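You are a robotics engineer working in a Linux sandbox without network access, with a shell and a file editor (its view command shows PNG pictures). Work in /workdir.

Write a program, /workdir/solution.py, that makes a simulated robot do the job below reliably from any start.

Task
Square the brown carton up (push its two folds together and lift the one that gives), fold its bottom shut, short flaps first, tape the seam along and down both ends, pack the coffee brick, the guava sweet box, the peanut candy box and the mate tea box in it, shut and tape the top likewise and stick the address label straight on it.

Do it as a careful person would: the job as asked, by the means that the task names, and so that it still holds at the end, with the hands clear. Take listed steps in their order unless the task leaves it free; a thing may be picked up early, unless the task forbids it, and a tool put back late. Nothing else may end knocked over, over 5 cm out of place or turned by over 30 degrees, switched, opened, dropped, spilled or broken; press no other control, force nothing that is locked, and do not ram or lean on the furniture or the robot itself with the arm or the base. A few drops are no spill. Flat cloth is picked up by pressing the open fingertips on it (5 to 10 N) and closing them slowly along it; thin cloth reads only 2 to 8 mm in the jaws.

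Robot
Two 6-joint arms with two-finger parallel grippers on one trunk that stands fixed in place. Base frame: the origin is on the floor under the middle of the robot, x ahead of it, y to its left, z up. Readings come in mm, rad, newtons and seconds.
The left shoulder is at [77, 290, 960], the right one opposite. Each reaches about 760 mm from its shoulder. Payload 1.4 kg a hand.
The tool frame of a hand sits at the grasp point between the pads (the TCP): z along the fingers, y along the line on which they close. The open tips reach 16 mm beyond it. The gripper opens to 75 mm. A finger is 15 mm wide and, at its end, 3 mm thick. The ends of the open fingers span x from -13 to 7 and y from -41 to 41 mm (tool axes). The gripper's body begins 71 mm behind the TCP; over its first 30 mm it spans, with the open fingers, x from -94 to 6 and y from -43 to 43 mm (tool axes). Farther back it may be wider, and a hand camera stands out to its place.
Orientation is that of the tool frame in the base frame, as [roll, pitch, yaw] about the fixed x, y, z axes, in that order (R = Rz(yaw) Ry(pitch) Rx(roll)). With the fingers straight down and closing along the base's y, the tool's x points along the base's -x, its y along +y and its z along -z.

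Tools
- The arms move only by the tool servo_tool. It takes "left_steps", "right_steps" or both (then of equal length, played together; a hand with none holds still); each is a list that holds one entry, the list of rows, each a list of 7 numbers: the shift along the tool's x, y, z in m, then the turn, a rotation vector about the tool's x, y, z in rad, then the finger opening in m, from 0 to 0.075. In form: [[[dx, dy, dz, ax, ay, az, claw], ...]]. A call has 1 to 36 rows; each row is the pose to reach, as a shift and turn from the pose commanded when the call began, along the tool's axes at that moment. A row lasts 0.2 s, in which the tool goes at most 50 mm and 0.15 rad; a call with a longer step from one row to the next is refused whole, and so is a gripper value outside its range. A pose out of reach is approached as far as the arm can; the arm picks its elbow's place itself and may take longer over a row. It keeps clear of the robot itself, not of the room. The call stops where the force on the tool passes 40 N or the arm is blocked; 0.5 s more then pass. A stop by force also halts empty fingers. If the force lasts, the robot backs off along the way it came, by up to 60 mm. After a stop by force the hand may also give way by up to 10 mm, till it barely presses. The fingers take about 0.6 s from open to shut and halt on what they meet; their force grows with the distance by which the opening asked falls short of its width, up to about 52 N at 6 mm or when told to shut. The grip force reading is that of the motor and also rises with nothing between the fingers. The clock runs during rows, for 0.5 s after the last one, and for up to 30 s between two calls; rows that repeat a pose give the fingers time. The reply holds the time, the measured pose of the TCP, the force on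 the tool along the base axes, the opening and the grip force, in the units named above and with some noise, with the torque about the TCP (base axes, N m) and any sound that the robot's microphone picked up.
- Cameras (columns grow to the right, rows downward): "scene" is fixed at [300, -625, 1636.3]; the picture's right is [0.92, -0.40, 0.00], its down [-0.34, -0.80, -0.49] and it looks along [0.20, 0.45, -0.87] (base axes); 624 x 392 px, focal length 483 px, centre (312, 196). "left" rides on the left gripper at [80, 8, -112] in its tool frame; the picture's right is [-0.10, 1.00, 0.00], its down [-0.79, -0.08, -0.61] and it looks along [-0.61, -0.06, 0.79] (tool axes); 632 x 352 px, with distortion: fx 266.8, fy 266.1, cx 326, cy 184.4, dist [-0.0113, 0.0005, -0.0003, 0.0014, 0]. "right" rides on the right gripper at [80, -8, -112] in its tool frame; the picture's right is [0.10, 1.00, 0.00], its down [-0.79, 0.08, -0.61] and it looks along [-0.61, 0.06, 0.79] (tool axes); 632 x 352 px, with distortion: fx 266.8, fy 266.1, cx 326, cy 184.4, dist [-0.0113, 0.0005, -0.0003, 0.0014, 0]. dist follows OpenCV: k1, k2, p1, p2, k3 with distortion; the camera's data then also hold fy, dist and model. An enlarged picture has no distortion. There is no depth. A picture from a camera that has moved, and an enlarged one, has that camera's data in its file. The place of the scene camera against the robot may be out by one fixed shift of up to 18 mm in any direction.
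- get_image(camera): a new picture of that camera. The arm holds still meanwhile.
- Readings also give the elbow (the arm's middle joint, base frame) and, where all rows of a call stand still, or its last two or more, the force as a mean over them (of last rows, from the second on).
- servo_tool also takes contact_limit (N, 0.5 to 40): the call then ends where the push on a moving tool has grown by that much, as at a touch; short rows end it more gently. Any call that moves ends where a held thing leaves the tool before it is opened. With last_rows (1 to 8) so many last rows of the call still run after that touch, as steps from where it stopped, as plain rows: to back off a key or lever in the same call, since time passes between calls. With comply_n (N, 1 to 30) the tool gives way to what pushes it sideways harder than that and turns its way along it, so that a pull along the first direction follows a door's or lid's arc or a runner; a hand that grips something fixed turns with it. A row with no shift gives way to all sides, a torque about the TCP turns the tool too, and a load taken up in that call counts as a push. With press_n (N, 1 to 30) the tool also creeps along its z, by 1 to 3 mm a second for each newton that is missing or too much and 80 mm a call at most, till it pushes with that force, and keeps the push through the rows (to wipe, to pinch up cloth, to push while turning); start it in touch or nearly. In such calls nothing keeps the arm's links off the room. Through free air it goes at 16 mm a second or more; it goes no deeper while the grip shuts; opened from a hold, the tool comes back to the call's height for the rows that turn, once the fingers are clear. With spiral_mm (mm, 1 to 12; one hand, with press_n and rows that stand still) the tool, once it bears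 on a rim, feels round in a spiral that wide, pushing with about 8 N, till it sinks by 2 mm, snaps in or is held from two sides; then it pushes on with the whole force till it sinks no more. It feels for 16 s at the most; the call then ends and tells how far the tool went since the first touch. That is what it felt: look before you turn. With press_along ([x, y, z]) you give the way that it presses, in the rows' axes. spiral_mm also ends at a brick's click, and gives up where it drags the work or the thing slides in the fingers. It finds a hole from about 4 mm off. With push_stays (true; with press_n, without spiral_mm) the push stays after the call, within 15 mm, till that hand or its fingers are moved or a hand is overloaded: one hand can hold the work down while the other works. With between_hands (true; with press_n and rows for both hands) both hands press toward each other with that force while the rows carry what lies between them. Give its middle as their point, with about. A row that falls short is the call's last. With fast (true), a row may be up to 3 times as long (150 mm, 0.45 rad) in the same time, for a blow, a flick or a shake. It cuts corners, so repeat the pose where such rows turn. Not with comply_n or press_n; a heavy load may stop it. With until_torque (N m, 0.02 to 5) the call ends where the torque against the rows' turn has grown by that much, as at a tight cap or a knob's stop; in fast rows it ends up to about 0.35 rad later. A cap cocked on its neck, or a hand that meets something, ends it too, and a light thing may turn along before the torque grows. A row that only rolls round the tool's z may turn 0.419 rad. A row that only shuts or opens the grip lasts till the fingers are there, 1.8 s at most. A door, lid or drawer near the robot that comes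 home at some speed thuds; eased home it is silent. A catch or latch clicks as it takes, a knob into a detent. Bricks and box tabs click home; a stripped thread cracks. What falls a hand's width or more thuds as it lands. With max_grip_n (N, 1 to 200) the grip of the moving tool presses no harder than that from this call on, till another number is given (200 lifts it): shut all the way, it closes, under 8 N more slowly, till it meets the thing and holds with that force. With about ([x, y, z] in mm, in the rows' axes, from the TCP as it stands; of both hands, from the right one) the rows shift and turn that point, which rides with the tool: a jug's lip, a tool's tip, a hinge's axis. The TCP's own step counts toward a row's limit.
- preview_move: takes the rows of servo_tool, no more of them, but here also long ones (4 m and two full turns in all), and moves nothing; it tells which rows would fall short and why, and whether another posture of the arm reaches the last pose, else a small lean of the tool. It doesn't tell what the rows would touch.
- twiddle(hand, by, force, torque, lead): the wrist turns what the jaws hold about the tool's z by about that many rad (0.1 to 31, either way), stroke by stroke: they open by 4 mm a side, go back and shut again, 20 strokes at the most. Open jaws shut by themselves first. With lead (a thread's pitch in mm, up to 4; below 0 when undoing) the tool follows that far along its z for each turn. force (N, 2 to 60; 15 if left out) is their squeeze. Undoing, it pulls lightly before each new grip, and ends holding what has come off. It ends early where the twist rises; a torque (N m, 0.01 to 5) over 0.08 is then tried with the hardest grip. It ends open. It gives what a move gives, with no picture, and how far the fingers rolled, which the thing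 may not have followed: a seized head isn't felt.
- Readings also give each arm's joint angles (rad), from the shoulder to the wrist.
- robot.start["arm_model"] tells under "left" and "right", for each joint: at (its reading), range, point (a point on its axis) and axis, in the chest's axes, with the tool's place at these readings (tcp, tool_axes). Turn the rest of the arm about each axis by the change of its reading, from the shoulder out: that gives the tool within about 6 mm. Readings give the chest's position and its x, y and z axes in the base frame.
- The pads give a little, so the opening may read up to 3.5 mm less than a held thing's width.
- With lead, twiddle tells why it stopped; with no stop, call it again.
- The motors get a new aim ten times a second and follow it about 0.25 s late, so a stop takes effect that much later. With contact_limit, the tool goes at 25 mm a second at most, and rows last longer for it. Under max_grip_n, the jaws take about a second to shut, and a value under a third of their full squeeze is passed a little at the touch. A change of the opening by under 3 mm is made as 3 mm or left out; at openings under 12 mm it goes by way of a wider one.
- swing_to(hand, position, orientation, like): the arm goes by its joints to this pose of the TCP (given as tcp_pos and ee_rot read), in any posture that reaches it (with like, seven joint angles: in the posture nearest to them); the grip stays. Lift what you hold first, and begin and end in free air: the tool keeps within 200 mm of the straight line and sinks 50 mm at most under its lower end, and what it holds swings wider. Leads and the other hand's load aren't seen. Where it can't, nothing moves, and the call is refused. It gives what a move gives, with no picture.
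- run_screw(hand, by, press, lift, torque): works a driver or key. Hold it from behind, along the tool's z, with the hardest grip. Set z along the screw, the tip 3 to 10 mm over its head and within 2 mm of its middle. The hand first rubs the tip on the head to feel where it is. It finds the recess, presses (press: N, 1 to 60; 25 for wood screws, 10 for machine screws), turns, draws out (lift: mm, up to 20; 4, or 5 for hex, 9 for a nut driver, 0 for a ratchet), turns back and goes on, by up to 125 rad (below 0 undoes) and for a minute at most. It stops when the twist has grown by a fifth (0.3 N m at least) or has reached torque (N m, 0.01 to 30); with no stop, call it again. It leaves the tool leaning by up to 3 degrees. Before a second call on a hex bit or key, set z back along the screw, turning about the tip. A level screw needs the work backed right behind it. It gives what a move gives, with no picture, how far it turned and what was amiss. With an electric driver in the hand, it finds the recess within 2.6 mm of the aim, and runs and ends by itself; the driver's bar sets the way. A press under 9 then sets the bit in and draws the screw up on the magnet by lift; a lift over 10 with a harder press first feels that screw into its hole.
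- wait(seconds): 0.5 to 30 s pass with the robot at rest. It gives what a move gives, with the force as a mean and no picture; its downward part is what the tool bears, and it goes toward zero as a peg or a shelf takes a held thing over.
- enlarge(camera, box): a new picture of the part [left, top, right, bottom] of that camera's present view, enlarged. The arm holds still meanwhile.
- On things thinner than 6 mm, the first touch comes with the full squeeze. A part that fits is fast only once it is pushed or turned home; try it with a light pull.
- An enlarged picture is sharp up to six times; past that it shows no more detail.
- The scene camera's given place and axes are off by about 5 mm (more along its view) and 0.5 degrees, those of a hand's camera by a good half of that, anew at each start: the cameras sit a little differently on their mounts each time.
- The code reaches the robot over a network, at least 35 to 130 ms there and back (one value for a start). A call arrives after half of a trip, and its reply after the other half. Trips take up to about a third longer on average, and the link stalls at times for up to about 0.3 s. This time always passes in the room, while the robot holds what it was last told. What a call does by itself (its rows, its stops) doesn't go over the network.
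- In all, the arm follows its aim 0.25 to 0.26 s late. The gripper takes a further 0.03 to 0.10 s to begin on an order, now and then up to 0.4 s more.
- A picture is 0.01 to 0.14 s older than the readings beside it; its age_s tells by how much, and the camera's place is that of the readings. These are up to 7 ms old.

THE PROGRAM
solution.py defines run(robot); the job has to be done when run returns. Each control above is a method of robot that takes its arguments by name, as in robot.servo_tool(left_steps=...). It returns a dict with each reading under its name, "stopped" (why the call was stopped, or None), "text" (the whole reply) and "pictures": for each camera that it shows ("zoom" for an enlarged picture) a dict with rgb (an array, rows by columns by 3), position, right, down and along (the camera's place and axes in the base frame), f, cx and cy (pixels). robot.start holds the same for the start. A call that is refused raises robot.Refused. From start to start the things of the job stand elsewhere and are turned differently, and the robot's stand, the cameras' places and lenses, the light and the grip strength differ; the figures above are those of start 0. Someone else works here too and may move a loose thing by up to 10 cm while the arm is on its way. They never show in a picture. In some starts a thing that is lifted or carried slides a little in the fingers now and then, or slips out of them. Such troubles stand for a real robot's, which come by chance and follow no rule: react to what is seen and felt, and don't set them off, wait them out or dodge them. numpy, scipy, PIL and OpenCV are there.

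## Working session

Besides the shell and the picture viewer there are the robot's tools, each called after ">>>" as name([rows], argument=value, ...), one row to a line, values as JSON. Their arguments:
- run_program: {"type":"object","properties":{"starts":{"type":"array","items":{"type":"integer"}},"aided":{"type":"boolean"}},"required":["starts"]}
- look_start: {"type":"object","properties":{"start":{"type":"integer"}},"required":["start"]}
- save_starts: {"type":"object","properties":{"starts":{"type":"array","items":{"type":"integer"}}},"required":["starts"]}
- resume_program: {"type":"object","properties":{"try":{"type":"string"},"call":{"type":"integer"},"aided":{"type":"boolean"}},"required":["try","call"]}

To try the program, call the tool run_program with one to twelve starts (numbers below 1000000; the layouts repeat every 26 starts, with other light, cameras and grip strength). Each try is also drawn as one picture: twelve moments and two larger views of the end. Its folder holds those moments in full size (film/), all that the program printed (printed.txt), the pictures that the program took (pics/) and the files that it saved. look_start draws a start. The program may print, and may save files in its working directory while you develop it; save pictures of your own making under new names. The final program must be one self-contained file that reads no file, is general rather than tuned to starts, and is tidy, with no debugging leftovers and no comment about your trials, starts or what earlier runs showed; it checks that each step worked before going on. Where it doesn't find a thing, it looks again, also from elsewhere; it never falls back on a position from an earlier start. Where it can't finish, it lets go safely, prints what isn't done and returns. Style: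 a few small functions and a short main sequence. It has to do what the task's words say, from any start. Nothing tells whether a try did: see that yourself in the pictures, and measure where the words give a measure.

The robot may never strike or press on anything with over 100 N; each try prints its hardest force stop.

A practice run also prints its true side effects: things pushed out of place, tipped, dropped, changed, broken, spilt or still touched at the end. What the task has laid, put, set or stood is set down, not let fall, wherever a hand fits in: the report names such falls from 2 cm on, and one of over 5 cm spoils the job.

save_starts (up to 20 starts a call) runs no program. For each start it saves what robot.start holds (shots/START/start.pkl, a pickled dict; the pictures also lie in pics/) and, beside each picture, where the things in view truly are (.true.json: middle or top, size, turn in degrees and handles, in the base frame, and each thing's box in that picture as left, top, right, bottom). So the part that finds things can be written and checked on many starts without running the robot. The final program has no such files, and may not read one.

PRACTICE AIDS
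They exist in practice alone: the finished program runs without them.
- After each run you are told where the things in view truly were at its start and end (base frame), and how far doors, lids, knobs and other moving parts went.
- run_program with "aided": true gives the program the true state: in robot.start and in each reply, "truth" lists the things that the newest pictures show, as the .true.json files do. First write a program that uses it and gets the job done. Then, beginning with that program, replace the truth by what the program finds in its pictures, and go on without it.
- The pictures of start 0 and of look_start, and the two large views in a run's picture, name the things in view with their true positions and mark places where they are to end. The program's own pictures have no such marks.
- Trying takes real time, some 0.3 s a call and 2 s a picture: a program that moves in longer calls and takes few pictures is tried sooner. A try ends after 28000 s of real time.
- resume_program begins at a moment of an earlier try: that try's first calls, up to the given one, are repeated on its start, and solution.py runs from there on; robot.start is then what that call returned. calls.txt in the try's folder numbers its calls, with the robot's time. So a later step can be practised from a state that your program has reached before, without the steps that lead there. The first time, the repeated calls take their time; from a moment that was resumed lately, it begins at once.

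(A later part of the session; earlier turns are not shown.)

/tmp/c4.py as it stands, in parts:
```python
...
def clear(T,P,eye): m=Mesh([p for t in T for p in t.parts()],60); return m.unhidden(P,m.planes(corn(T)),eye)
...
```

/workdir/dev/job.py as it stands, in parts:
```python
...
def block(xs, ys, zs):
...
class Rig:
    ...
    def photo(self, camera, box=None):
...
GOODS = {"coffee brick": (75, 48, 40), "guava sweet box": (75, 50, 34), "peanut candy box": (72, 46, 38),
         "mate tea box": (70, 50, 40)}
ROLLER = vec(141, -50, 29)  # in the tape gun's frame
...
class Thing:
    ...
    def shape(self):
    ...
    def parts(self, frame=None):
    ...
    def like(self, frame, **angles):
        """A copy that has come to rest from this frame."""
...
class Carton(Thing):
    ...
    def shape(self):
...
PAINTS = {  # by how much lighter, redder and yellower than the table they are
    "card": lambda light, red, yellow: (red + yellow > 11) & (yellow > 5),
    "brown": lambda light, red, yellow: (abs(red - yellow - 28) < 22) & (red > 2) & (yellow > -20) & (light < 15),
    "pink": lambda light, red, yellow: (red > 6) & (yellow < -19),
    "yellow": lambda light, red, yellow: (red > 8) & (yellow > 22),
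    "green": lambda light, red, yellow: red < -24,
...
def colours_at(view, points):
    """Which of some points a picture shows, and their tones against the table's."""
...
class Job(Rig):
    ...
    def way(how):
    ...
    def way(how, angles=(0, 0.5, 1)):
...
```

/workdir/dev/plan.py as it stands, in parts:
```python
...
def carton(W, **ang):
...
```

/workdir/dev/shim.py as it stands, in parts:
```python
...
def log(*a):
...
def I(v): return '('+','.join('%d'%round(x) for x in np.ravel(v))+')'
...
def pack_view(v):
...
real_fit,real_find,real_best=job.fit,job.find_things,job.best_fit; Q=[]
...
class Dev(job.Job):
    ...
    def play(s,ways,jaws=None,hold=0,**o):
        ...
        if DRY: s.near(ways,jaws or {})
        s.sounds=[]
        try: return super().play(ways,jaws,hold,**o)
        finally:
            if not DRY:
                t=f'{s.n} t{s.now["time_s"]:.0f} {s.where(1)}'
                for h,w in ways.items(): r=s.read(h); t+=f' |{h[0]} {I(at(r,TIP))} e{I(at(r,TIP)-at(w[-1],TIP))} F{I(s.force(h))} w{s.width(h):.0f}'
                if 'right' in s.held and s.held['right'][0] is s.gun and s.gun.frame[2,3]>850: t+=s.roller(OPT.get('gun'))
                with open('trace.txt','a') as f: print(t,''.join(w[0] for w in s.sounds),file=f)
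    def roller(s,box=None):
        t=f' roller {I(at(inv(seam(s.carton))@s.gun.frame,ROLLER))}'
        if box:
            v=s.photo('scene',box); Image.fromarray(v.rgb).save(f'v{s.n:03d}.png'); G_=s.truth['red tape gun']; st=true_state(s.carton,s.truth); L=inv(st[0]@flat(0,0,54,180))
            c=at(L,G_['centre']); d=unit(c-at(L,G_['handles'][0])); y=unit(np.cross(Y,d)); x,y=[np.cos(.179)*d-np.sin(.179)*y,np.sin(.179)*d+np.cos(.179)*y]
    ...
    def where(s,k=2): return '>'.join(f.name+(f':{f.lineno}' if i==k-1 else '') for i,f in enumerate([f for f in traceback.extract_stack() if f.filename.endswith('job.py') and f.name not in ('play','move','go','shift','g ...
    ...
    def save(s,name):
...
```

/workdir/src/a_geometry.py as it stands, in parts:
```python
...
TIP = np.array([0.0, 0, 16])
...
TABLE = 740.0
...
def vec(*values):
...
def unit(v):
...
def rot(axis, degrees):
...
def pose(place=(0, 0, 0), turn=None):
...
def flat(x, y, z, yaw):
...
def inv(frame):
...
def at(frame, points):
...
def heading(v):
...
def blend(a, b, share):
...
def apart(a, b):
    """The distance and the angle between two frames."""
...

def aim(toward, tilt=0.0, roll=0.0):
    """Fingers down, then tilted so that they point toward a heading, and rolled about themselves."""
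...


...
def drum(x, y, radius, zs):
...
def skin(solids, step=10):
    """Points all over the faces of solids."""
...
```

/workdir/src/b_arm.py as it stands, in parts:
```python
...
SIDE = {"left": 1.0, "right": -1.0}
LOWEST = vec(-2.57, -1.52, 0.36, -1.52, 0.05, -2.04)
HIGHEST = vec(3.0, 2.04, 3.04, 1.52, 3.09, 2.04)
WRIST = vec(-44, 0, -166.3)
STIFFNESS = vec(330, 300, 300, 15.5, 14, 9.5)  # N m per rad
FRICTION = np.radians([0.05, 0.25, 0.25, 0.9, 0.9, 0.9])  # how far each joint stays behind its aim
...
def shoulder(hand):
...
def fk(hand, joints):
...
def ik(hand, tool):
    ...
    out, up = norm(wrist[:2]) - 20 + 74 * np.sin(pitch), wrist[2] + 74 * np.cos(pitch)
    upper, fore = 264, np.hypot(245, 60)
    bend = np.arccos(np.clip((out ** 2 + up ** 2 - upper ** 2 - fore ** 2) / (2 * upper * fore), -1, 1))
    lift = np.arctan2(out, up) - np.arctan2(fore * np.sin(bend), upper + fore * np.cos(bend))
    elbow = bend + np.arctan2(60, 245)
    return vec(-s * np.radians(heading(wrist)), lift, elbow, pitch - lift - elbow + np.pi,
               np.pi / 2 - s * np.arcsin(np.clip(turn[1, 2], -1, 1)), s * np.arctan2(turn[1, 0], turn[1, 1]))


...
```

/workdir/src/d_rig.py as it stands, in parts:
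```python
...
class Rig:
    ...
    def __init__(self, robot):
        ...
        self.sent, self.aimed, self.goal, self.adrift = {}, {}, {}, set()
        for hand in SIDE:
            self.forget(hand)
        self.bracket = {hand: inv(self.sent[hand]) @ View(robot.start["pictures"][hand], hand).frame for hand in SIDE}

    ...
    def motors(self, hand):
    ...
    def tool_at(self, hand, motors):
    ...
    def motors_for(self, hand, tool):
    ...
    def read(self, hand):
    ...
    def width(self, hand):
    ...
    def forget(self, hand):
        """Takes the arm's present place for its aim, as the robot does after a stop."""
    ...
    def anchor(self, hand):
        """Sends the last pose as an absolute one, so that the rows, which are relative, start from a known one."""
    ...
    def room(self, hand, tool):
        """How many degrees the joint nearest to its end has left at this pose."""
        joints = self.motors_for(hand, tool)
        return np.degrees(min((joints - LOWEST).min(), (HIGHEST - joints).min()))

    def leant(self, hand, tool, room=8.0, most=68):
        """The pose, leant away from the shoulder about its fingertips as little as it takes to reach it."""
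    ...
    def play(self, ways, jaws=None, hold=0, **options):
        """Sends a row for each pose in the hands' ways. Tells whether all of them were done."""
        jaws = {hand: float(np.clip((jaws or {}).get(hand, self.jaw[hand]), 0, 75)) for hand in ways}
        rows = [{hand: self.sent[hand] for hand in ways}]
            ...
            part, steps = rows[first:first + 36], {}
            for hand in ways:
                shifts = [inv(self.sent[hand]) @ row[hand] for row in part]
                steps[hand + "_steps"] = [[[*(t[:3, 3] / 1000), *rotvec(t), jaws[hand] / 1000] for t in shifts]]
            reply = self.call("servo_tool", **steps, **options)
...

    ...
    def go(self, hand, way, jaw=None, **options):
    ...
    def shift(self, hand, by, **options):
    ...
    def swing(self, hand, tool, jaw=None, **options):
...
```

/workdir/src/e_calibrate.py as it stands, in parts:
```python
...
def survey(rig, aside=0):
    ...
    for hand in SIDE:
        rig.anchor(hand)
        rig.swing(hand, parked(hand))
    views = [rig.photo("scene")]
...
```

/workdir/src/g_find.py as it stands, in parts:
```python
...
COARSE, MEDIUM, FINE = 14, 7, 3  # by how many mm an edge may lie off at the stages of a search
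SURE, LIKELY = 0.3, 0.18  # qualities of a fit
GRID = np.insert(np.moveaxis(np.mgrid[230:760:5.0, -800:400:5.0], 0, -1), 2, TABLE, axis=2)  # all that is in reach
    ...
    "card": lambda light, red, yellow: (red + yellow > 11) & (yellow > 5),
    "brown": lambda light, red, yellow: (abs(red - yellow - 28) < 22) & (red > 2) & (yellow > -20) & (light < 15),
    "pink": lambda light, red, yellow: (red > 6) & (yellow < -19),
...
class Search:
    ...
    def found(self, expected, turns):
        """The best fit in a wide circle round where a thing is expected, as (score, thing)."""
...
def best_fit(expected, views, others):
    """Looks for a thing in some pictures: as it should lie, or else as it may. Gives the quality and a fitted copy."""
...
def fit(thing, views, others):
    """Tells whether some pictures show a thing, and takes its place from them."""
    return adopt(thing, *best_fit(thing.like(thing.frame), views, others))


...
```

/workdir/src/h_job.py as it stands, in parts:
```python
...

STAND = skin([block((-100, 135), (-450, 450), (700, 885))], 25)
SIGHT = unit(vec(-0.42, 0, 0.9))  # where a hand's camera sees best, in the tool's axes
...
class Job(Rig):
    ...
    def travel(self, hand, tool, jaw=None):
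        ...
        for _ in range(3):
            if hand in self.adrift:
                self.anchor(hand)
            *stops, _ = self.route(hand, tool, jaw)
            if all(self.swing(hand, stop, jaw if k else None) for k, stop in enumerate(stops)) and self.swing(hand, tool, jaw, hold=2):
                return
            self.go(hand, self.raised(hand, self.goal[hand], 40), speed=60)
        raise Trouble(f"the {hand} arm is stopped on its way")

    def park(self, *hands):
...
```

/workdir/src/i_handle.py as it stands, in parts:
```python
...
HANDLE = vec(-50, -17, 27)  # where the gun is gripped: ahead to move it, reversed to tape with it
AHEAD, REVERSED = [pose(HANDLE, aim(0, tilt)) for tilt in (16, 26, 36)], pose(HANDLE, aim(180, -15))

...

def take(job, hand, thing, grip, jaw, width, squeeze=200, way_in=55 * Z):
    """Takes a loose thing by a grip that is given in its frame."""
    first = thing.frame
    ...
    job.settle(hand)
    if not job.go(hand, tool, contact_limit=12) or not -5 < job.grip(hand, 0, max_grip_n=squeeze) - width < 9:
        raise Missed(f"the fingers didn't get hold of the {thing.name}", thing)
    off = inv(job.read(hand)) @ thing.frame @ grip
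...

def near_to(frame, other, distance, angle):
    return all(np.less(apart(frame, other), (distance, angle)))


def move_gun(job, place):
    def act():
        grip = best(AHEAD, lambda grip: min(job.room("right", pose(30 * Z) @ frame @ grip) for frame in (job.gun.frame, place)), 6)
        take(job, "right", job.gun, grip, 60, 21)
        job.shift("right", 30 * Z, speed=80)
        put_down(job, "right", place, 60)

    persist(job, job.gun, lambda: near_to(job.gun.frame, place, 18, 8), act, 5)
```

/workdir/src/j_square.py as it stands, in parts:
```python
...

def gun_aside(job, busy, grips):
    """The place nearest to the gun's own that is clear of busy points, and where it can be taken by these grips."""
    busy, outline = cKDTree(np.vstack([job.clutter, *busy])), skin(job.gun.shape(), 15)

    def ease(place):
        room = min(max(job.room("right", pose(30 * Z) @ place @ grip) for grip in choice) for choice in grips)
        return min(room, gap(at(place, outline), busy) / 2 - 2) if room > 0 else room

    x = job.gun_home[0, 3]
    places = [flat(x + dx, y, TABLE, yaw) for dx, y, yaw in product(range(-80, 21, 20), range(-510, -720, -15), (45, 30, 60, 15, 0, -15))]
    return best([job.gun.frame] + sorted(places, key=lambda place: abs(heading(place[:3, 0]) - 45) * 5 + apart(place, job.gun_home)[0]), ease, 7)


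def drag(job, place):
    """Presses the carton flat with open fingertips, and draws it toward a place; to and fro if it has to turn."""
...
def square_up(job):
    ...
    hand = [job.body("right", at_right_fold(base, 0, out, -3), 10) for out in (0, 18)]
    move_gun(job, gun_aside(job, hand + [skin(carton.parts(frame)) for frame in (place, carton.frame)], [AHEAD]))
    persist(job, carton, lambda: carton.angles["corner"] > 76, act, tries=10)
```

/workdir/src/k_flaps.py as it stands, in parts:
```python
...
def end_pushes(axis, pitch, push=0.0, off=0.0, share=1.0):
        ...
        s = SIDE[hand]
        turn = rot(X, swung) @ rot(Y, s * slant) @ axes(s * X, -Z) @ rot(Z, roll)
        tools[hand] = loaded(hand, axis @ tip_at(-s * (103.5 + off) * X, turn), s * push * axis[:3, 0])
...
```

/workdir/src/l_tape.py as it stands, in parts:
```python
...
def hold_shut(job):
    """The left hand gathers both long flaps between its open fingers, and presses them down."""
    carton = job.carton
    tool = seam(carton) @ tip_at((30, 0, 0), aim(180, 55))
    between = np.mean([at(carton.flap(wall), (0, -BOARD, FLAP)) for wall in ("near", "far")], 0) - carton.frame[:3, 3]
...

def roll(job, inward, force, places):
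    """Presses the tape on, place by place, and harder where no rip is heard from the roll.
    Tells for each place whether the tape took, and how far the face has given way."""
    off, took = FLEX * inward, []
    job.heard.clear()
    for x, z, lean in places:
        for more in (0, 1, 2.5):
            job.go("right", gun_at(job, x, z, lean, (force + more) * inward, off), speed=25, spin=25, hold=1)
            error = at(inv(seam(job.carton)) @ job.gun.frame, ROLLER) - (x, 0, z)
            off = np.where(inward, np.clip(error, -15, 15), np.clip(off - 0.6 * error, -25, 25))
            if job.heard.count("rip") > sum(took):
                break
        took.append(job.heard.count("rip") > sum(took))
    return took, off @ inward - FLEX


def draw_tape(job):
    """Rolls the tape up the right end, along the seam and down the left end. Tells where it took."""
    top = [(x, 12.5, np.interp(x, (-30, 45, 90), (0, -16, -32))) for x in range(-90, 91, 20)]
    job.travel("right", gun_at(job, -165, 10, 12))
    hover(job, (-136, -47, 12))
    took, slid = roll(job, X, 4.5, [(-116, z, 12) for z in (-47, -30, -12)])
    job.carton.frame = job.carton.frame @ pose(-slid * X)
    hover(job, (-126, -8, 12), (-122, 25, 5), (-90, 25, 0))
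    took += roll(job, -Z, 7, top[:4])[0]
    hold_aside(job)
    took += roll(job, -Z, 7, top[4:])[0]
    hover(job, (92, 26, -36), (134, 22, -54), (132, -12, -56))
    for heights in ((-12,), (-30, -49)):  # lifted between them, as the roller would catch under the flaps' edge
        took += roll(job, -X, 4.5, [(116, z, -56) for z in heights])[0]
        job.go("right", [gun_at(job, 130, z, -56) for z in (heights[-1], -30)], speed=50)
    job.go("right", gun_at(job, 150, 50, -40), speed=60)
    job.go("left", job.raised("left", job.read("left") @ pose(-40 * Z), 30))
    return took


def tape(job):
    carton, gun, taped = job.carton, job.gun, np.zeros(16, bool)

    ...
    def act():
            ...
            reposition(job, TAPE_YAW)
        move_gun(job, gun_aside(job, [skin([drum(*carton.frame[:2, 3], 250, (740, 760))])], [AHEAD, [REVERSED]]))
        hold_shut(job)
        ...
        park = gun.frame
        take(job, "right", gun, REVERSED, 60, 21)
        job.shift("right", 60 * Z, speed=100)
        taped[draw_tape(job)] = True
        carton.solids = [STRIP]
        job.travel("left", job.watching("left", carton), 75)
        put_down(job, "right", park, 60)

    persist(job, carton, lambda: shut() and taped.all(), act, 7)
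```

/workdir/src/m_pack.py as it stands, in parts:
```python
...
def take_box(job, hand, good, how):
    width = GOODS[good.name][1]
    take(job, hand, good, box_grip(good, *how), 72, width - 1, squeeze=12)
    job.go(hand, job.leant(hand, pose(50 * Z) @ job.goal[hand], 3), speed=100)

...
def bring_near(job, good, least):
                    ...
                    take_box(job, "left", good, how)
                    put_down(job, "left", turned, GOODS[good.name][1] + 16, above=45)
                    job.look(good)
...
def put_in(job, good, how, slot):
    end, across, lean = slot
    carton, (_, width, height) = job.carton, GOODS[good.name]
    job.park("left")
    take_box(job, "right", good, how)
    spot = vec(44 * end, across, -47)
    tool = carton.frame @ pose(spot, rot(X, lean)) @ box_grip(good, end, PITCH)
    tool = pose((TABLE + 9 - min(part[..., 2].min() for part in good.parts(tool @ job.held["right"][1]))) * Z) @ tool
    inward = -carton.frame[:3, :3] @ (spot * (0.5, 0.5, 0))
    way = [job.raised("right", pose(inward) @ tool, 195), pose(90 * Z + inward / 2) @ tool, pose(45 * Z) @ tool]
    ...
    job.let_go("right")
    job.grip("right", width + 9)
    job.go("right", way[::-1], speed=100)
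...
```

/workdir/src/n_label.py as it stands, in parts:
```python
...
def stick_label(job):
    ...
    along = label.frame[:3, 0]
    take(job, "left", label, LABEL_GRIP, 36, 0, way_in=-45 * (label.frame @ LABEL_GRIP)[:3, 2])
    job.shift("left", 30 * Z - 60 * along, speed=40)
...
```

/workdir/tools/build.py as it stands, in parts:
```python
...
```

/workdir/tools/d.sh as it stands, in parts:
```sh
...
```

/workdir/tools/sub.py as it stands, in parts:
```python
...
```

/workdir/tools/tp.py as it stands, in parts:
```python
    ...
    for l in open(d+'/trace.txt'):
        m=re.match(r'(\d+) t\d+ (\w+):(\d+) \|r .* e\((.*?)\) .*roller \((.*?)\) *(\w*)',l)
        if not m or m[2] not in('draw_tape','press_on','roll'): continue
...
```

View /workdir/view/m.png

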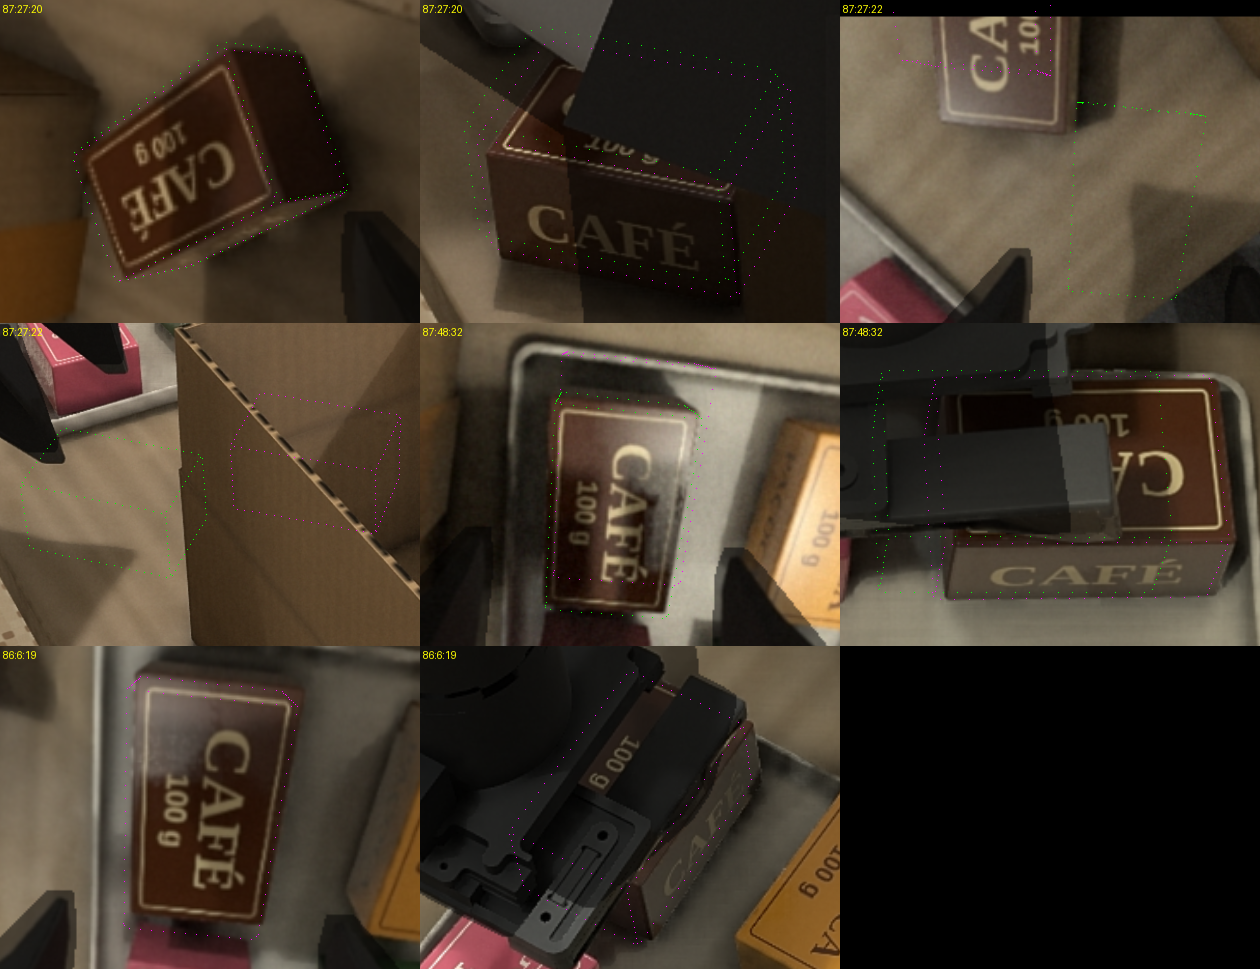

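```bash
cd /workdir && grep -E " L(3[1-9]|4[0-9]) " runs/087_start48/log.txt | grep " pack:" | cut -d' ' -f3,5- | cut -c1-70; awk '$1>=622 && $1<=633' runs/087_start48/trace.txt | cut -c1-90; python3 tools/see.py runs/087_start48 3 0.66 48:0 49
```

```text
622 t1331 take:1159 |r (516,34,804) e(-8,-9,-2) F(-1,-1,1) w72 
623 t1332 take:1160 |r (522,41,806) e(-1,-2,0) F(-4,-4,0) w72 
624 t1336 take:1161 |r (472,9,759) e(-52,-34,-9) F(-4,-2,0) w72 
625 t1338 take:1161 |r (468,8,757) e(-56,-35,-11) F(0,0,1) w49 
626 t1340 take_box:1678 |r (520,43,816) e(-4,0,-1) F(0,1,-1) w49 
627 t1344 <genexpr>:1053 |r (413,-217,1050) e(-3,0,1) F(1,0,1) w49 
628 t1345 put_in:1721 |r (411,-218,979) e(-5,-1,0) F(-2,0,-2) w49 
629 t1347 put_in:1722 |r (402,-196,829) e(-2,-2,0) F(-1,0,0) w49 
630 t1350 put_in:1724 |r (403,-184,793) e(0,10,9) F(-2,3,8) w48 
631 t1351 put_in:1728 |r (404,-195,783) e(1,-1,-1) F(0,0,0) w59 
632 t1354 put_in:1729 |r (417,-218,978) e(0,-2,-1) F(-2,0,0) w59 
```

View /workdir/view/m.png

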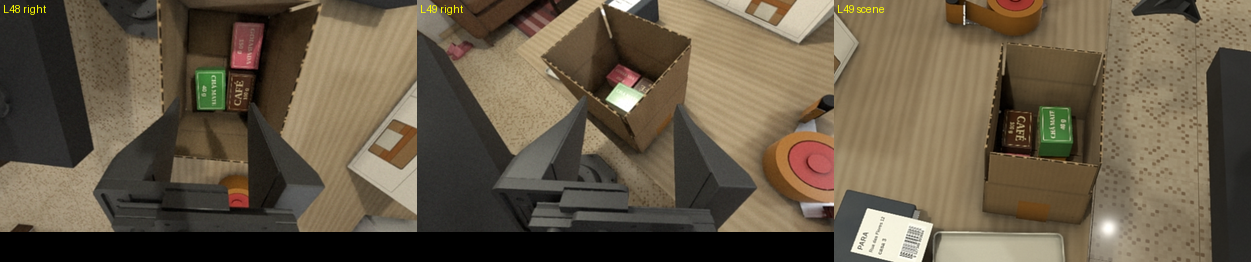

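```bash
cd /workdir && python3 - <<'E'
import sys; sys.path.insert(0,'tools')
from sub import sub
# --- reach
sub('src/d_rig.py','''        """How many degrees the joint nearest to its end has left at this pose."""
        joints = self.motors_for(hand, tool)
        return np.degrees(min((joints - LOWEST).min(), (HIGHEST - joints).min()))
''','''        """How many degrees the joint nearest to its end has left at this pose; 2 mm of reach count as a degree."""
        joints = self.motors_for(hand, tool)
        bend = joints[2] - STRAIGHT
        spare = (UPPER + FORE) * (1 - np.cos(bend / 2)) if bend > 0.01 else -apart(self.tool_at(hand, joints), tool)[0]
        return min(np.degrees(np.delete(np.minimum(joints - LOWEST, HIGHEST - joints), 2)).min(),
                   np.degrees(HIGHEST[2] - joints[2]), spare / 2 - 0.5)
''')
sub('src/b_arm.py','''WRIST = vec(-44, 0, -166.3)
''','''UPPER, FORE, STRAIGHT = 264, np.hypot(245, 60), np.arctan2(60, 245)
WRIST = vec(-44, 0, -166.3)
''')
sub('src/b_arm.py','''    upper, fore = 264, np.hypot(245, 60)
    bend = np.arccos(np.clip((out ** 2 + up ** 2 - upper ** 2 - fore ** 2) / (2 * upper * fore), -1, 1))
    lift = np.arctan2(out, up) - np.arctan2(fore * np.sin(bend), upper + fore * np.cos(bend))
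    elbow = bend + np.arctan2(60, 245)
''','''    bend = np.arccos(np.clip((out ** 2 + up ** 2 - UPPER ** 2 - FORE ** 2) / (2 * UPPER * FORE), -1, 1))
    lift = np.arctan2(out, up) - np.arctan2(FORE * np.sin(bend), UPPER + FORE * np.cos(bend))
    elbow = bend + STRAIGHT
''')
# --- stops
sub('src/d_rig.py','''        jaws = {hand: float(np.clip(''','''        for hand in self.adrift & set(ways):
            self.anchor(hand)
        jaws = {hand: float(np.clip(''')
sub('src/d_rig.py','''                for hand in ways:
                    self.forget(hand)
                return False''','''                for hand in SIDE:
                    self.forget(hand)
                return False''')
sub('src/h_job.py','''            if hand in self.adrift:
                self.anchor(hand)
            *stops, _ = self.route(hand, tool, jaw)
            if all(self.swing(hand, stop, jaw if k else None) for k, stop in enumerate(stops)) and self.swing(hand, tool, jaw, hold=2):
                return
            self.go''','''            *stops, _ = self.route(hand, tool, jaw)
            if all(self.swing(hand, stop, jaw if k else None) for k, stop in enumerate(stops)):
                if self.swing(hand, tool, jaw, hold=2) and near_to(fk(hand, self.motors(hand)), self.sent[hand], 60, 15):
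                    return
            self.forget(hand)
            self.go''')
sub('src/e_calibrate.py','''        rig.anchor(hand)
''','')
sub('src/i_handle.py','''def near_to(frame, other, distance, angle):
    return all(np.less(apart(frame, other), (distance, angle)))


''','')
sub('src/a_geometry.py','''def aim(toward''','''def near_to(frame, other, distance, angle):
    return all(np.less(apart(frame, other), (distance, angle)))


def aim(toward''')
# --- take / put
sub('src/i_handle.py','''def take(job, hand, thing, grip, jaw, width, squeeze=200, way_in=55 * Z):
    """Takes a loose thing by a grip that is given in its frame."""''','''def take(job, hand, thing, grip, jaw, widths, squeeze=200, way_in=55 * Z):
    """Takes a loose thing by a grip that is given in its frame; the fingers have to halt between two widths."""''')
sub('src/i_handle.py','''    if not job.go(hand, tool, contact_limit=12) or not -5 < job.grip(hand, 0, max_grip_n=squeeze) - width < 9:
''','''    there = job.go(hand, tool, contact_limit=12) and near_to(job.read(hand), tool, 16, 10)
    if not there or not widths[0] < job.grip(hand, 0, max_grip_n=squeeze) < widths[1]:
''')
sub('src/i_handle.py','''def move_gun(job, place):
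    def act():
        grip = best(AHEAD, lambda grip: min(job.room("right", pose(30 * Z) @ frame @ grip) for frame in (job.gun.frame, place)), 6)
        take(job, "right", job.gun, grip, 60, 21)
        job.shift("right", 30 * Z, speed=80)
        put_down(job, "right", place, 60)

    persist(job, job.gun, lambda: near_to(job.gun.frame, place, 18, 8), act, 5)
''','''def room_at_gun(job, frame, grip, up=30):
    return min(job.room("right", pose(z * Z) @ frame @ grip) for z in (0, up))


def take_gun(job, grip, up):
    take(job, "right", job.gun, grip, 60, (16, 30))
    job.go("right", job.leant("right", pose(up * Z) @ job.goal["right"], 2, ASKEW), speed=90)


def draw_gun_near(job):
    """Drags the gun by a slanting grip from where it can't be lifted."""
    grips = [job.gun.frame @ pose(HANDLE + 8 * Z, aim(toward)) for toward in (0, 180)]
    tool = best((job.leant("right", grip, 4) for grip in grips), lambda tool: job.room("right", tool), 4)
    job.travel("right", job.raised("right", tool, 60), 70)
    job.go("right", tool, speed=50)
    job.grip("right", 0, max_grip_n=20)
    job.shift("right", 80 * unit((shoulder("right") - tool[:3, 3]) * (1, 0.5, 0)), speed=60)
    job.grip("right", 70)
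    job.go("right", job.raised("right", job.goal["right"], 60))


def move_gun(job, place):
    """Sets the gun in a place; by stages, if the wrist can't turn it so far at once."""
    def room(how):
        return min(room_at_gun(job, frame, how[1]) for frame in (job.gun.frame, how[0]))

    def act():
        stages = [pose(place[:3, 3], blend(job.gun.frame, place, share)) for share in (1, 0.7, 0.4)]
        stage, grip = best(list(product(stages, [*AHEAD, REVERSED])), room, 3)
        if room((stage, grip)) < 0:
            draw_gun_near(job)
        else:
            take_gun(job, grip, 30)
            put_down(job, "right", stage, 60)

    persist(job, job.gun, lambda: near_to(job.gun.frame, place, 16, 8), act, 7)
''')
sub('src/i_handle.py','for tilt in (16, 26, 36)]','for tilt in (16, 26, 36, 44)]')
sub('src/j_square.py','''def gun_aside(job, busy, grips):
    """The place nearest to the gun's own that is clear of busy points, and where it can be taken by these grips."""
    busy, outline = cKDTree(np.vstack([job.clutter, *busy])), skin(job.gun.shape(), 15)

    def ease(place):
        room = min(max(job.room("right", pose(30 * Z) @ place @ grip) for grip in choice) for choice in grips)
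        return min(room, gap(at(place, outline), busy) / 2 - 2) if room > 0 else room

    x = job.gun_home[0, 3]
    places = [flat(x + dx, y, TABLE, yaw) for dx, y, yaw in product(range(-80, 21, 20), range(-510, -720, -15), (45, 30, 60, 15, 0, -15))]
    return best([job.gun.frame] + sorted(places, key=lambda place: abs(heading(place[:3, 0]) - 45) * 5 + apart(place, job.gun_home)[0]), ease, 7)
''','''def gun_aside(job, busy, grips):
    """Sees to it that the gun lies clear of busy points, where it can be taken by these grips; near its own place."""
    busy, outline = cKDTree(np.vstack([job.clutter, *busy])), skin(job.gun.shape(), 15)

    def ease(place):
        room = min(room_at_gun(job, place, grip, 60) for grip in grips)
        return min(room, gap(at(place, outline), busy) / 2 - 2) if room > 0 else room

    if ease(job.gun.frame) < 5:
        x = job.gun_home[0, 3]
        places = [flat(x + dx, y, TABLE, yaw) for dx, y, yaw in product(range(-80, 21, 20), range(-510, -720, -15), range(-15, 61, 15))]
        places.sort(key=lambda place: abs(heading(place[:3, 0]) - 45) * 5 + apart(place, job.gun_home)[0])
        move_gun(job, best(places, ease, 12))
''')
sub('src/j_square.py','move_gun(job, gun_aside(job, hand + [skin(carton.parts(frame)) for frame in (place, carton.frame)], [AHEAD]))','gun_aside(job, hand + [skin(carton.parts(frame)) for frame in (place, carton.frame)], [AHEAD[2]])')
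sub('src/n_label.py','LABEL_GRIP, 36, 0, way_in','LABEL_GRIP, 36, (-5, 5), way_in')
sub('src/m_pack.py','''    width = GOODS[good.name][1]
    take(job, hand, good, box_grip(good, *how), 72, width - 1, squeeze=12)
''','''    take(job, hand, good, box_grip(good, *how), 72, (28, 58), squeeze=12)
''')
sub('src/m_pack.py','turned, GOODS[good.name][1] + 16, above=45','turned, job.width("left") + 17, above=45')
sub('src/m_pack.py','''    carton, (_, width, height) = job.carton, GOODS[good.name]
''','''    carton = job.carton
''')
sub('src/m_pack.py','''    tool = carton.frame @ pose(spot, rot(X, lean)) @ box_grip(good, end, PITCH)
    tool = pose((TABLE + 9 - min(part[..., 2].min() for part in good.parts(tool @ job.held["right"][1]))) * Z) @ tool
''','''    off = at(job.held["right"][1] @ box_grip(good, *how), TIP) - TIP
    tool = carton.frame @ pose(spot, rot(X, lean)) @ box_grip(good, end, PITCH) @ pose(-off[0] * X)
    tool = pose((TABLE + 9 - min(part[..., 2].min() for part in good.parts(tool @ job.held["right"][1]))) * Z) @ tool
''')
sub('src/m_pack.py','job.grip("right", width + 9)','job.grip("right", job.width("right") + 10)')
# --- tape
sub('src/l_tape.py','''def roll(job, inward, force, places):
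    """Presses the tape on, place by place, and harder where no rip is heard from the roll.
    Tells for each place whether the tape took, and how far the face has given way."""
    off, took = FLEX * inward, []
    job.heard.clear()
    for x, z, lean in places:
        for more in (0, 1, 2.5):
            job.go("right", gun_at(job, x, z, lean, (force + more) * inward, off), speed=25, spin=25, hold=1)
            error = at(inv(seam(job.carton)) @ job.gun.frame, ROLLER) - (x, 0, z)
            off = np.where(inward, np.clip(error, -15, 15), np.clip(off - 0.6 * error, -25, 25))
            if job.heard.count("rip") > sum(took):
                break
        took.append(job.heard.count("rip") > sum(took))
    return took, off @ inward - FLEX


def draw_tape(job):
    """Rolls the tape up the right end, along the seam and down the left end. Tells where it took."""
    top = [(x, 12.5, np.interp(x, (-30, 45, 90), (0, -16, -32))) for x in range(-90, 91, 20)]
    job.travel("right", gun_at(job, -165, 10, 12))
    hover(job, (-136, -47, 12))
    took, slid = roll(job, X, 4.5, [(-116, z, 12) for z in (-47, -30, -12)])
    job.carton.frame = job.carton.frame @ pose(-slid * X)
    hover(job, (-126, -8, 12), (-122, 25, 5), (-90, 25, 0))
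    took += roll(job, -Z, 7, top[:4])[0]
    hold_aside(job)
    took += roll(job, -Z, 7, top[4:])[0]
    hover(job, (92, 26, -36), (134, 22, -54), (132, -12, -56))
    for heights in ((-12,), (-30, -49)):  # lifted between them, as the roller would catch under the flaps' edge
        took += roll(job, -X, 4.5, [(116, z, -56) for z in heights])[0]
        job.go("right", [gun_at(job, 130, z, -56) for z in (heights[-1], -30)], speed=50)
    job.go("right", gun_at(job, 150, 50, -40), speed=60)
    job.go("left", job.raised("left", job.read("left") @ pose(-40 * Z), 30))
    return took
''','''def unrolled(job):
    """The most rips that were heard with no snap between them; the roll gives one for each 20 mm that stick."""
    return max(piece.count("rip") for piece in " ".join(job.heard).split("snap"))


def roll(job, inward, force, places, rips):
    """Presses the tape on place by place, harder where it doesn't take, till so many rips are heard.
    Tells whether they were, and how far the face has given way."""
    off = FLEX * inward
    job.heard.clear()
    for number, (x, z, lean) in enumerate(places):
        due = min(unrolled(job) + 1, number + 1, rips)
        for more in (0, 1, 2.5):
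            job.go("right", gun_at(job, x, z, lean, (force + more) * inward, off), speed=25, spin=25, hold=1)
            error = at(inv(seam(job.carton)) @ job.gun.frame, ROLLER) - (x, 0, z)
            off = np.where(inward, np.clip(error, -15, 15), np.clip(off - 0.6 * error, -25, 25))
            if error @ inward > 20:
                return False, 0
            if unrolled(job) >= due:
                break
        if min(unrolled(job), number + 1) >= rips:
            break
    return unrolled(job) >= rips, off @ inward - FLEX


def draw_tape(job):
    """Rolls the tape up the right end, along the seam in two stretches, and down the left end. Tells where it took."""
    def along(*xs):
        return [(x, 12.5, np.interp(x, (-30, 45, 90), (0, -16, -32))) for x in xs]

    job.travel("right", gun_at(job, -165, 10, 12))
    hover(job, (-136, -54, 12))
    up, slid = roll(job, X, 4.5, [(-116, z, 12) for z in (-54, -37, -18, -11, -64)], 3)
    job.carton.frame = job.carton.frame @ pose(-slid * X)
    hover(job, (-128, -14, 12), (-122, 25, 5), (-90, 25, 0))
    first, _ = roll(job, -Z, 7, along(-90, -68, -50, -30, -24), 4)
    hold_aside(job)
    second, _ = roll(job, -Z, 7, along(-7, 10, 30, 50, 70, 89, 95), 6)
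    hover(job, (92, 26, -36), (134, 22, -54), (132, -18, -56))
    down, _ = roll(job, -X, 4.5, [(116, z, -56) for z in (-18, -34, -50, -57, -13)], 3)
    job.go("right", [gun_at(job, 134, -40, -56), gun_at(job, 150, 50, -40)], speed=60)
    job.go("left", job.raised("left", job.read("left") @ pose(-40 * Z), 30))
    return [up, first, second, down]
''')
sub('src/l_tape.py','np.zeros(16, bool)','np.zeros(4, bool)')
sub('src/l_tape.py','move_gun(job, gun_aside(job, [skin([drum(*carton.frame[:2, 3], 250, (740, 760))])], [AHEAD, [REVERSED]]))','gun_aside(job, [skin([drum(*carton.frame[:2, 3], 245, (740, 760))])], [AHEAD[2], REVERSED])')
sub('src/l_tape.py','''        take(job, "right", gun, REVERSED, 60, 21)
        job.shift("right", 60 * Z, speed=100)
''','''        take_gun(job, REVERSED, 60)
''')
sub('src/l_tape.py','''        put_down(job, "right", park, 60)
''','''        put_down(job, "right", park, 60)
        job.look(gun, ["right"])
''')
E
python3 tools/build.py; awk '$1>=239 && $1<=256' runs/087_start48/trace.txt | cut -c1-100 | head -4;  awk '$1>=228 && $1<=239' runs/087_start48/trace.txt | cut -c1-100; grep -E " L1[3-7] " runs/087_start48/log.txt | cut -d' ' -f3,5- | cut -c1-90
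```

```text
239 t546 draw_tape:1612 |r (597,-422,1107) e(-4,4,0) F(2,-2,-4) w22 roller (-156,1,12) 
240 t548 draw_tape:1613 |r (579,-402,1050) e(-2,1,0) F(3,-3,-3) w22 roller (-129,1,-45) 
241 t549 draw_tape:1613 |r (582,-404,1053) e(1,-1,3) F(1,-2,-4) w22 roller (-138,-1,-44) 
242 t550 draw_tape:1613 |r (581,-404,1050) e(0,0,0) F(1,1,-4) w22 roller (-139,1,-48) 
230 t530 take:1153 |r (468,-648,800) e(-4,2,-6) F(0,0,-1) w60 
233 t532 take:1159 |r (474,-644,788) e(-5,3,-2) F(-1,1,0) w60 
234 t533 take:1160 |r (477,-645,790) e(-2,3,0) F(-2,3,1) w60 
235 t535 take:1161 |r (479,-649,750) e(1,-2,-1) F(1,0,0) w60 
236 t537 take:1161 |r (480,-649,749) e(1,-1,-3) F(2,-3,2) w22 
237 t538 tape:1651 |r (479,-644,814) e(0,3,3) F(3,-4,-5) w22 
238 t544 <genexpr>:1053 |r (595,-422,1177) e(-5,4,0) F(3,-2,-2) w22 roller (-174,-13,73) 
239 t546 draw_tape:1612 |r (597,-422,1107) e(-4,4,0) F(2,-2,-4) w22 roller (-156,1,12) 
L13 tape (491,-605,740) y46 t0 e(-1,0,0) q40
L14 carton (430,-260,866) y-49 t0 n90 r87 f90 l87 c91 e(-2,-2,0) q36
L15 tape (498,-602,740) y47 t0 e(6,3,0) q43
L16 carton (473,-241,866) y-36 t0 n52 r87 f52 l87 c91 e(-2,2,0) q36
L17 carton (434,-255,866) y-48 t0 n52 r87 f52 l87 c93 e(1,3,0) q35
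```

```bash
cd /workdir; grep -h "robot's body" runs/0[78]*/log.txt | sed -E 's/hand out of reach.*body;//' | cut -c1-120; awk '$1>=491 && $1<=495' runs/087_start48/trace.txt | cut -c1-130;  awk '$1>=585 && $1<=588' runs/087_start40/trace.txt | cut -c1-100; grep -h -B1 "CK 3" runs/087_start{48,34}/log.txt | cut -c1-70
```

```text
  # 341 tip_over><genexpr>:721 left  short by 7.0 mm and 0.087 rad)
  # 587 turn_over>tip_over:1531 left  short by 8.0 mm and 0.0 rad)
  # 590 turn_over>tip_over:1531 left  short by 43.0 mm and 0.017 rad)
  # 593 turn_over>tip_over:1531 left  short by 42.0 mm and 0.017 rad)
  # 491 tip_over><genexpr>:1053 left  short by 5.0 mm and 0.052 rad)
491 t1059 <genexpr>:1053 |l (283,-136,886) e(22,-28,-24) F(1,0,-1) w75 
492 t1060 tip_over:1531 |l (284,-136,932) e(2,0,6) F(0,0,-2) w75 
494 t1063 tip_over:1531 |l (313,-154,871) e(0,-1,1) F(0,1,1) w54 
495 t1066 <genexpr>:1053 |r (494,-350,944) e(-1,2,2) F(-2,3,0) w75 
585 t1302 <genexpr>:1053 |l (414,-60,1069) e(2,0,4) F(0,0,-1) w75 
586 t1307 <genexpr>:1053 |l (296,-165,1027) e(0,-3,-7) F(1,-2,0) w53 
587 t1308 tip_over:1531 |l (317,-174,914) e(-8,-5,45) F(0,0,2) w53 
588 t1310 tip_over:1531 |l (317,-175,956) e(1,-1,1) F(0,0,-2) w53 
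[490 t=1049] L28 tape carton (433,-228,866) y-46 t0 n90 r87 f90 l87 c9
CK 3 call 490
--
[565 t=1240] L34 tape carton (433,-222,866) y-39 t0 n90 r90 f90 l88 c8
CK 3 call 565
```

```bash
cd /workdir && python3 - <<'E'
import sys; sys.path.insert(0,'tools')
from sub import sub
sub('src/h_job.py','STAND = skin([block((-100, 135), (-450, 450), (700, 885))], 25)','STAND = skin([block((-100, 135), (-450, 450), (700, 885)), block((-100, 100), (-120, 120), (885, 1050))], 25)')
sub('src/k_flaps.py','''        turn = rot(X, swung) @ rot(Y, s * slant)''','''        clear = rot(Z, min(0, -56 - heading(axis[:3, 0])) * (hand == "left"))  # of the robot's trunk
        turn = clear @ rot(X, swung) @ rot(Y, s * slant)''')
sub('dev/shim.py',"t+=s.roller(OPT.get('gun'))","t+=s.roller(OPT.get('gun') and s.first_press())")
sub('dev/shim.py','''    def roller(s,box=None):''','''    def first_press(s):
        f=sys._getframe()
        while f and f.f_code.co_name!='roll': f=f.f_back
        return f and f.f_locals['number']==0 and f.f_locals['more']==0
    def roller(s,box=None):''')
sub('dev/shim.py',"""v=s.photo('scene',box); Image.fromarray(v.rgb).save(f'v{s.n:03d}.png'); G_""","""V=s.scene_photos(s.gun); pickle.dump(dict(thing=s.gun,others=[s.carton],views=[pack_view(v) for v in V],truth=s.truth,true=None,where='roll'),open(f'gun{s.n:04d}.pkl','wb'))
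            if s.truth['red tape gun']['n']<s.n: return t
            G_""")
sub('dev/shim.py',"""        s.sounds=[]
        try: return super().play(ways,jaws,hold,**o)
        finally:
""","""        s.sounds=[]
        try: return super().play(ways,jaws,hold,**o)
        finally:
            heard=''.join(w[0] for w in s.sounds)
""")
sub('dev/shim.py',"print(t,''.join(w[0] for w in s.sounds),file=f)","print(t,heard,file=f)")
sub('tools/tp.py',r"roller \((.*?)\) *(\w*)',l)",r"roller \((.*?)\)(?: true.* -?\d+)? *([a-z]*)$',l)")
E
bash tools/d.sh 0-9 8 22 14 1 2>&1 | cut -c1-600
```

```text
== 22 PRINT Once more, as the fingers didn't get hold of the tape gun. | withdraw:1152 R tape gun 1 | job.Trouble: the tape gun didn't come right in 7 tries | real 5 s, sim 80 s, 53 calls
== 8 PRINT Once more, as the fingers didn't get hold of the tape gun. | withdraw:1152 R tape gun 1 | job.Trouble: the tape gun didn't come right in 7 tries | real 5 s, sim 82 s, 53 calls
== 14 PRINT Once more, as the fingers didn't get hold of the tape gun. | withdraw:1152 R tape gun 1 | job.Trouble: the tape gun didn't come right in 7 tries | real 5 s, sim 83 s, 53 calls
== 1 PRINT Once more, as the fingers didn't get hold of the tape gun. | withdraw:1152 R tape gun 1 | job.Trouble: the tape gun didn't come right in 7 tries | real 6 s, sim 131 s, 59 calls
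```

```bash
cd /workdir/tools && cat > cof.py <<'E'
"""tones of the goods' top faces in the hand cameras against those round them"""
from vis import *
import shim, job as J
J.LIKELY=-1; D={}
for f in sorted(glob.glob('/workdir/runs/08[67]*/log.txt')):
    d=f.split('/')[-2]
    for l in open(f):
        m=re.search(r' L(\d+) .*coffee \(',l)
        if not m: continue
        n=f'{int(d[:3])}:{d.split("start")[1]}:{m[1]}'; L=case(n); t=L['prior']; t.frame=L['real'].frame; shim.real_fit(t,L['views'],L['others']); q=shim.Q[-1][1]
        v=L['views'][0]; P=at(t.frame,np.insert(np.moveaxis(np.mgrid[-35:36:2.,-22:23:2.],0,-1),2,40,axis=2)); s,c=colours_at(v,P); c=c[s]
        if len(c)>50: D[n]=(q,c,PAINTS['brown'](*c.T).mean())
pickle.dump(D,open('/tmp/cof.pkl','wb'))
for n,(q,c,b) in sorted(D.items(),key=lambda k:k[1][0])[:12]: print(n,'q%.2f share %.2f'%(q,b),*[I(np.percentile(c[:,k],(15,50,85))) for k in range(3)])
print(len(D),np.median([v[0] for v in D.values()]))
E
python3 cof.py
```

```text
86:6:19 q0.14 share 0.40 (-144,-101,-27) (2,22,51) (-10,12,46)
87:27:20 q0.18 share 0.29 (-138,-103,-51) (11,28,42) (7,22,42)
87:48:32 q0.18 share 0.50 (-165,-71,-8) (-5,11,36) (-12,0,18)
87:27:22 q0.19 share 0.54 (-36,-13,21) (-3,3,10) (-14,-9,-3)
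87:48:31 q0.21 share 0.55 (-193,-93,-21) (-2,17,48) (-9,4,27)
87:48:33 q0.21 share 0.69 (-130,-41,-9) (3,11,22) (-7,-1,14)
87:30:29 q0.23 share 0.59 (-137,-65,-19) (6,19,42) (0,5,35)
86:18:31 q0.23 share 0.77 (-123,-62,-27) (5,13,23) (-5,1,11)
87:30:30 q0.23 share 0.77 (-107,-61,-31) (6,14,22) (-3,2,9)
86:18:30 q0.24 share 0.55 (-110,-40,14) (-2,9,24) (-13,-3,10)
87:30:28 q0.25 share 0.37 (-101,-79,-29) (10,25,40) (6,18,35)
86:16:28 q0.26 share 0.55 (-129,-85,-29) (6,22,47) (1,7,43)
33 0.27765008153100745
```

```bash
cd /workdir && grep -n "width" tools/dry.py | cut -c1-220; python3 - <<'E'
import sys; sys.path.insert(0,'tools')
from sub import sub
sub('src/g_find.py','(abs(red - yellow - 28) < 22) & (red > 2) & (yellow > -20) & (light < 15)','(abs(red - yellow - 32 - light / 9) < 26) & (red > 1 - light / 8) & (yellow > -20) & (light < 15)')
sub('src/g_find.py','''    return adopt(thing, *best_fit(thing.like(thing.frame), views, others))
''','''    quality, found = best_fit(thing.like(thing.frame), views, others)
    return adopt(thing, quality + AS_EXPECTED * near_to(found.frame, thing.frame, 20, 10), found)
''')
sub('src/g_find.py','SURE, LIKELY = 0.3, 0.18  # qualities of a fit','SURE, LIKELY, AS_EXPECTED = 0.3, 0.18, 0.06  # qualities of a fit, and what it adds that a thing is in its place')
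E
python3 tools/build.py; cd tools; python3 cof.py | cut -c1-28 | tr '\n' ';'; OFF=90 python3 ev.py '08[567]*' coffee
```

```text
26:        for h in SIDE: r.update({h+'_tcp_pos':s.cmd[h][:3,3],h+'_ee_rot':Rotation.from_matrix(s.cmd[h][:3,:3]).as_euler('xyz'),h+'_wrist_force':[0,0,0],h+'_joint angles':[0]*7,h+'_grip_width':s.w[h]})
40:                    s.w[h]=f.f_locals.get('width',3) if f else 0
87:48:32 q0.18 share 0.48 (-;87:48:31 q0.19 share 0.55 (-;87:27:22 q0.20 share 0.56 (-;86:6:19 q0.24 share 0.68 (-1;86:18:30 q0.25 share 0.58 (-;86:6:20 q0.28 share 0.74 (-9;87:30:27 q0.29 share 0.69 (-;87:48:33 q0.30 share 0.81 (-;87:27:23 q0.30 share 0.44 (-;87:28:18 q0.30 share 0.82 (-;87:27:19 q0.30 share 0.71 (-;86:18:31 q0.30 share 0.86 (-;33 0.31985414213009644;5(-1,0) 10(0,2) 16(-1,-3) 18(-3,0) 6(-2,-5) 27(-3,3) 28(-1,-1) 30(-1,-1) 34(-1,-1) 48(-3,1)
good:bring_n 5 med [1.1 0.8 0. ] p90 [2. 1. 0.] q 0.30/0.34 0.4s
good:pack 10 med [1.  1.1 0. ] p90 [10.6  2.1  0. ] q 0.15/0.30 0.5s
good:recover 3 med [1.9 0.2 0. ] p90 [2.1 0.2 0. ] q 0.30/0.30 0.5s
good:take 17 med [1.2 0.6 0. ] p90 [86.4  6.3  0. ] q 0.10/0.31 0.4s
87:27:22 coff:take (191,7,0) q0.10 NO | 87:27:26 coff:pack (91,7,0) q0.15 NO | 87:48:31 coff:take (91,7,0) q0.16 NO | 87:48:32 coff:take (84,6,0) q0.17 NO
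```

```bash
cd /workdir && sed -n 36,46p tools/dry.py | cut -c1-200; sed -i "s/f.f_locals.get('width',3)/np.mean(f.f_locals.get('widths',3))+4*(f.f_locals.get('squeeze')==12)/" tools/dry.py; bash tools/d.sh 0-9 8 22 14 1 2>&1 | cut -c1-700
```

```text
                if rows[-1][6]>0 or s.w[h]>50.5 or not G[0].held.get(h): s.w[h]=rows[-1][6]*1000
                if 'max_grip_n' in a:
                    f=sys._getframe()
                    while f and f.f_code.co_name not in('take','pinch'): f=f.f_back
                    s.w[h]=f.f_locals.get('width',3) if f else 0
        s.t+=len(rows)*.2+.6
        return s.reply()
    def swing_to(s,**a): return s.reply()
    def wait(s,seconds): s.t+=seconds; return s.reply()
def quiet(s,*a,**k): s.mem['pics']=s.mem.get('pics',0)+1
if __name__=='__main__':
== 8 pinchT:1391 L carton 0 L stand 2 | pinch:1393 L stand 1 | stand_up:1419 L -0 j3 | stand_up:1419 L stand 4 | fold_short_flaps:1466 R 2 j4 | hold_shut:1603 L stand 5 | draw_tape:1669 R stand 1 | tip_over:1571 L stand 5 | slide:1504 L stand 3 | fold_long_flap:1496 L stand 3 | hold_aside:1613 L stand 4 | draw_tape:1669 R 3 j3 | takeT:1162 L carton 0 L stand 5 | take:1168 L stand 3 | stick_label:1828 L feeder 3 L stand 2 | stick_labelT:1830 L carton 5 L stand 4 | stick_label:1838 L stand 3 | dab:1821 hands 2 | pics 107 | real 70 s, sim 905 s, 385 calls
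== 22 pinchT:1391 L stand 5 | pinch:1393 L stand 2 | stand_up:1419 L stand 2 | draw_tape:1660 R 3 j3 | draw_tape:1668 R stand 1 | tip_over:1570 L stand 2 | pinchT:1391 L carton 0 L stand 3 | stand_up:1419 L -0 j3 | fold_flapsT:fold_flaps R carton 4 | fold_long_flap:1492 L 2 j4 | stick_label:1828 L feeder 3 | stick_label:1833 L stand 3 | dab:1821 hands 2 | pics 103 | real 70 s, sim 881 s, 373 calls
== 1 parkT:1070 L carton 1 | pinch:1391 L -0 j4 | pinchT:1391 L carton 0 L stand 2 | pinch:1393 L stand 1 | draw_tape:1669 R stand 1 | tip_overT:1568 L carton 1 L stand 3 | T:1060 L carton 0 L stand 2 | pinchT:1391 L stand 4 | stand_up:1419 L 3 j3 | fold_long_flap:1492 L 2 j4 | stick_label:1828 L feeder 3 | stick_label:1838 L stand 4 | dab:1821 hands 2 | pics 102 | real 67 s, sim 897 s, 386 calls
== 14 parkT:1070 L carton 1 | pinchT:1391 L stand 5 | pinch:1393 L stand 5 | draw_tape:1660 R 3 j3 | draw_tape:1669 R stand 0 | tip_over:1570 L stand 5 | fold_flapsT:fold_flaps R carton 4 | fold_long_flap:1492 L 2 j4 | stick_label:1828 L feeder 3 | stick_label:1833 L stand 4 | dab:1821 hands 2 | pics 107 | real 73 s, sim 928 s, 394 calls
```

```bash
cd /workdir && python3 - <<'E'
import sys; sys.path.insert(0,'tools')
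from sub import sub
sub('src/h_job.py',', block((-100, 100), (-120, 120), (885, 1050))], 25)','], 25)')
E
bash tools/d.sh 0-9 8 22 14 1 5 16 23 18 2>&1 | sed 's/ | dab:[0-9]* hands 2.*//' | cut -c1-500
```

```text
== 8 fold_short_flaps:1466 R 2 j4 | draw_tape:1669 R 3 j3 | takeT:1162 L carton 0 | stick_label:1828 L feeder 3
== 22 draw_tape:1660 R 3 j3 | fold_flapsT:fold_flaps R carton 4 | fold_long_flap:1492 L 2 j4 | stick_label:1828 L feeder 3
== 1 parkT:1070 L carton 1 | fold_long_flap:1492 L 2 j4 | stick_label:1828 L feeder 3
== 14 parkT:1070 L carton 1 | draw_tape:1660 R 3 j3 | fold_flapsT:fold_flaps R carton 4 | fold_long_flap:1492 L 2 j4 | stick_label:1828 L feeder 3
== 5 parkT:1070 L carton 1 | fold_long_flap:1492 L 2 j4 | stick_label:1828 L feeder 4
== 16 parkT:1070 L carton 1 | fold_flapsT:fold_flaps R carton 4 | fold_long_flap:1492 L 2 j4 | stick_label:1828 L feeder 3
== 23 parkT:1070 L carton 1 | fold_flapsT:fold_flaps R carton 4 | fold_long_flap:1492 L 2 j4 | stick_label:1828 L feeder 3
== 18 fold_flapsT:fold_flaps R carton 4 | fold_long_flap:1492 L 2 j4 | takeT:1162 L carton 1 | stick_label:1828 L feeder 3
```

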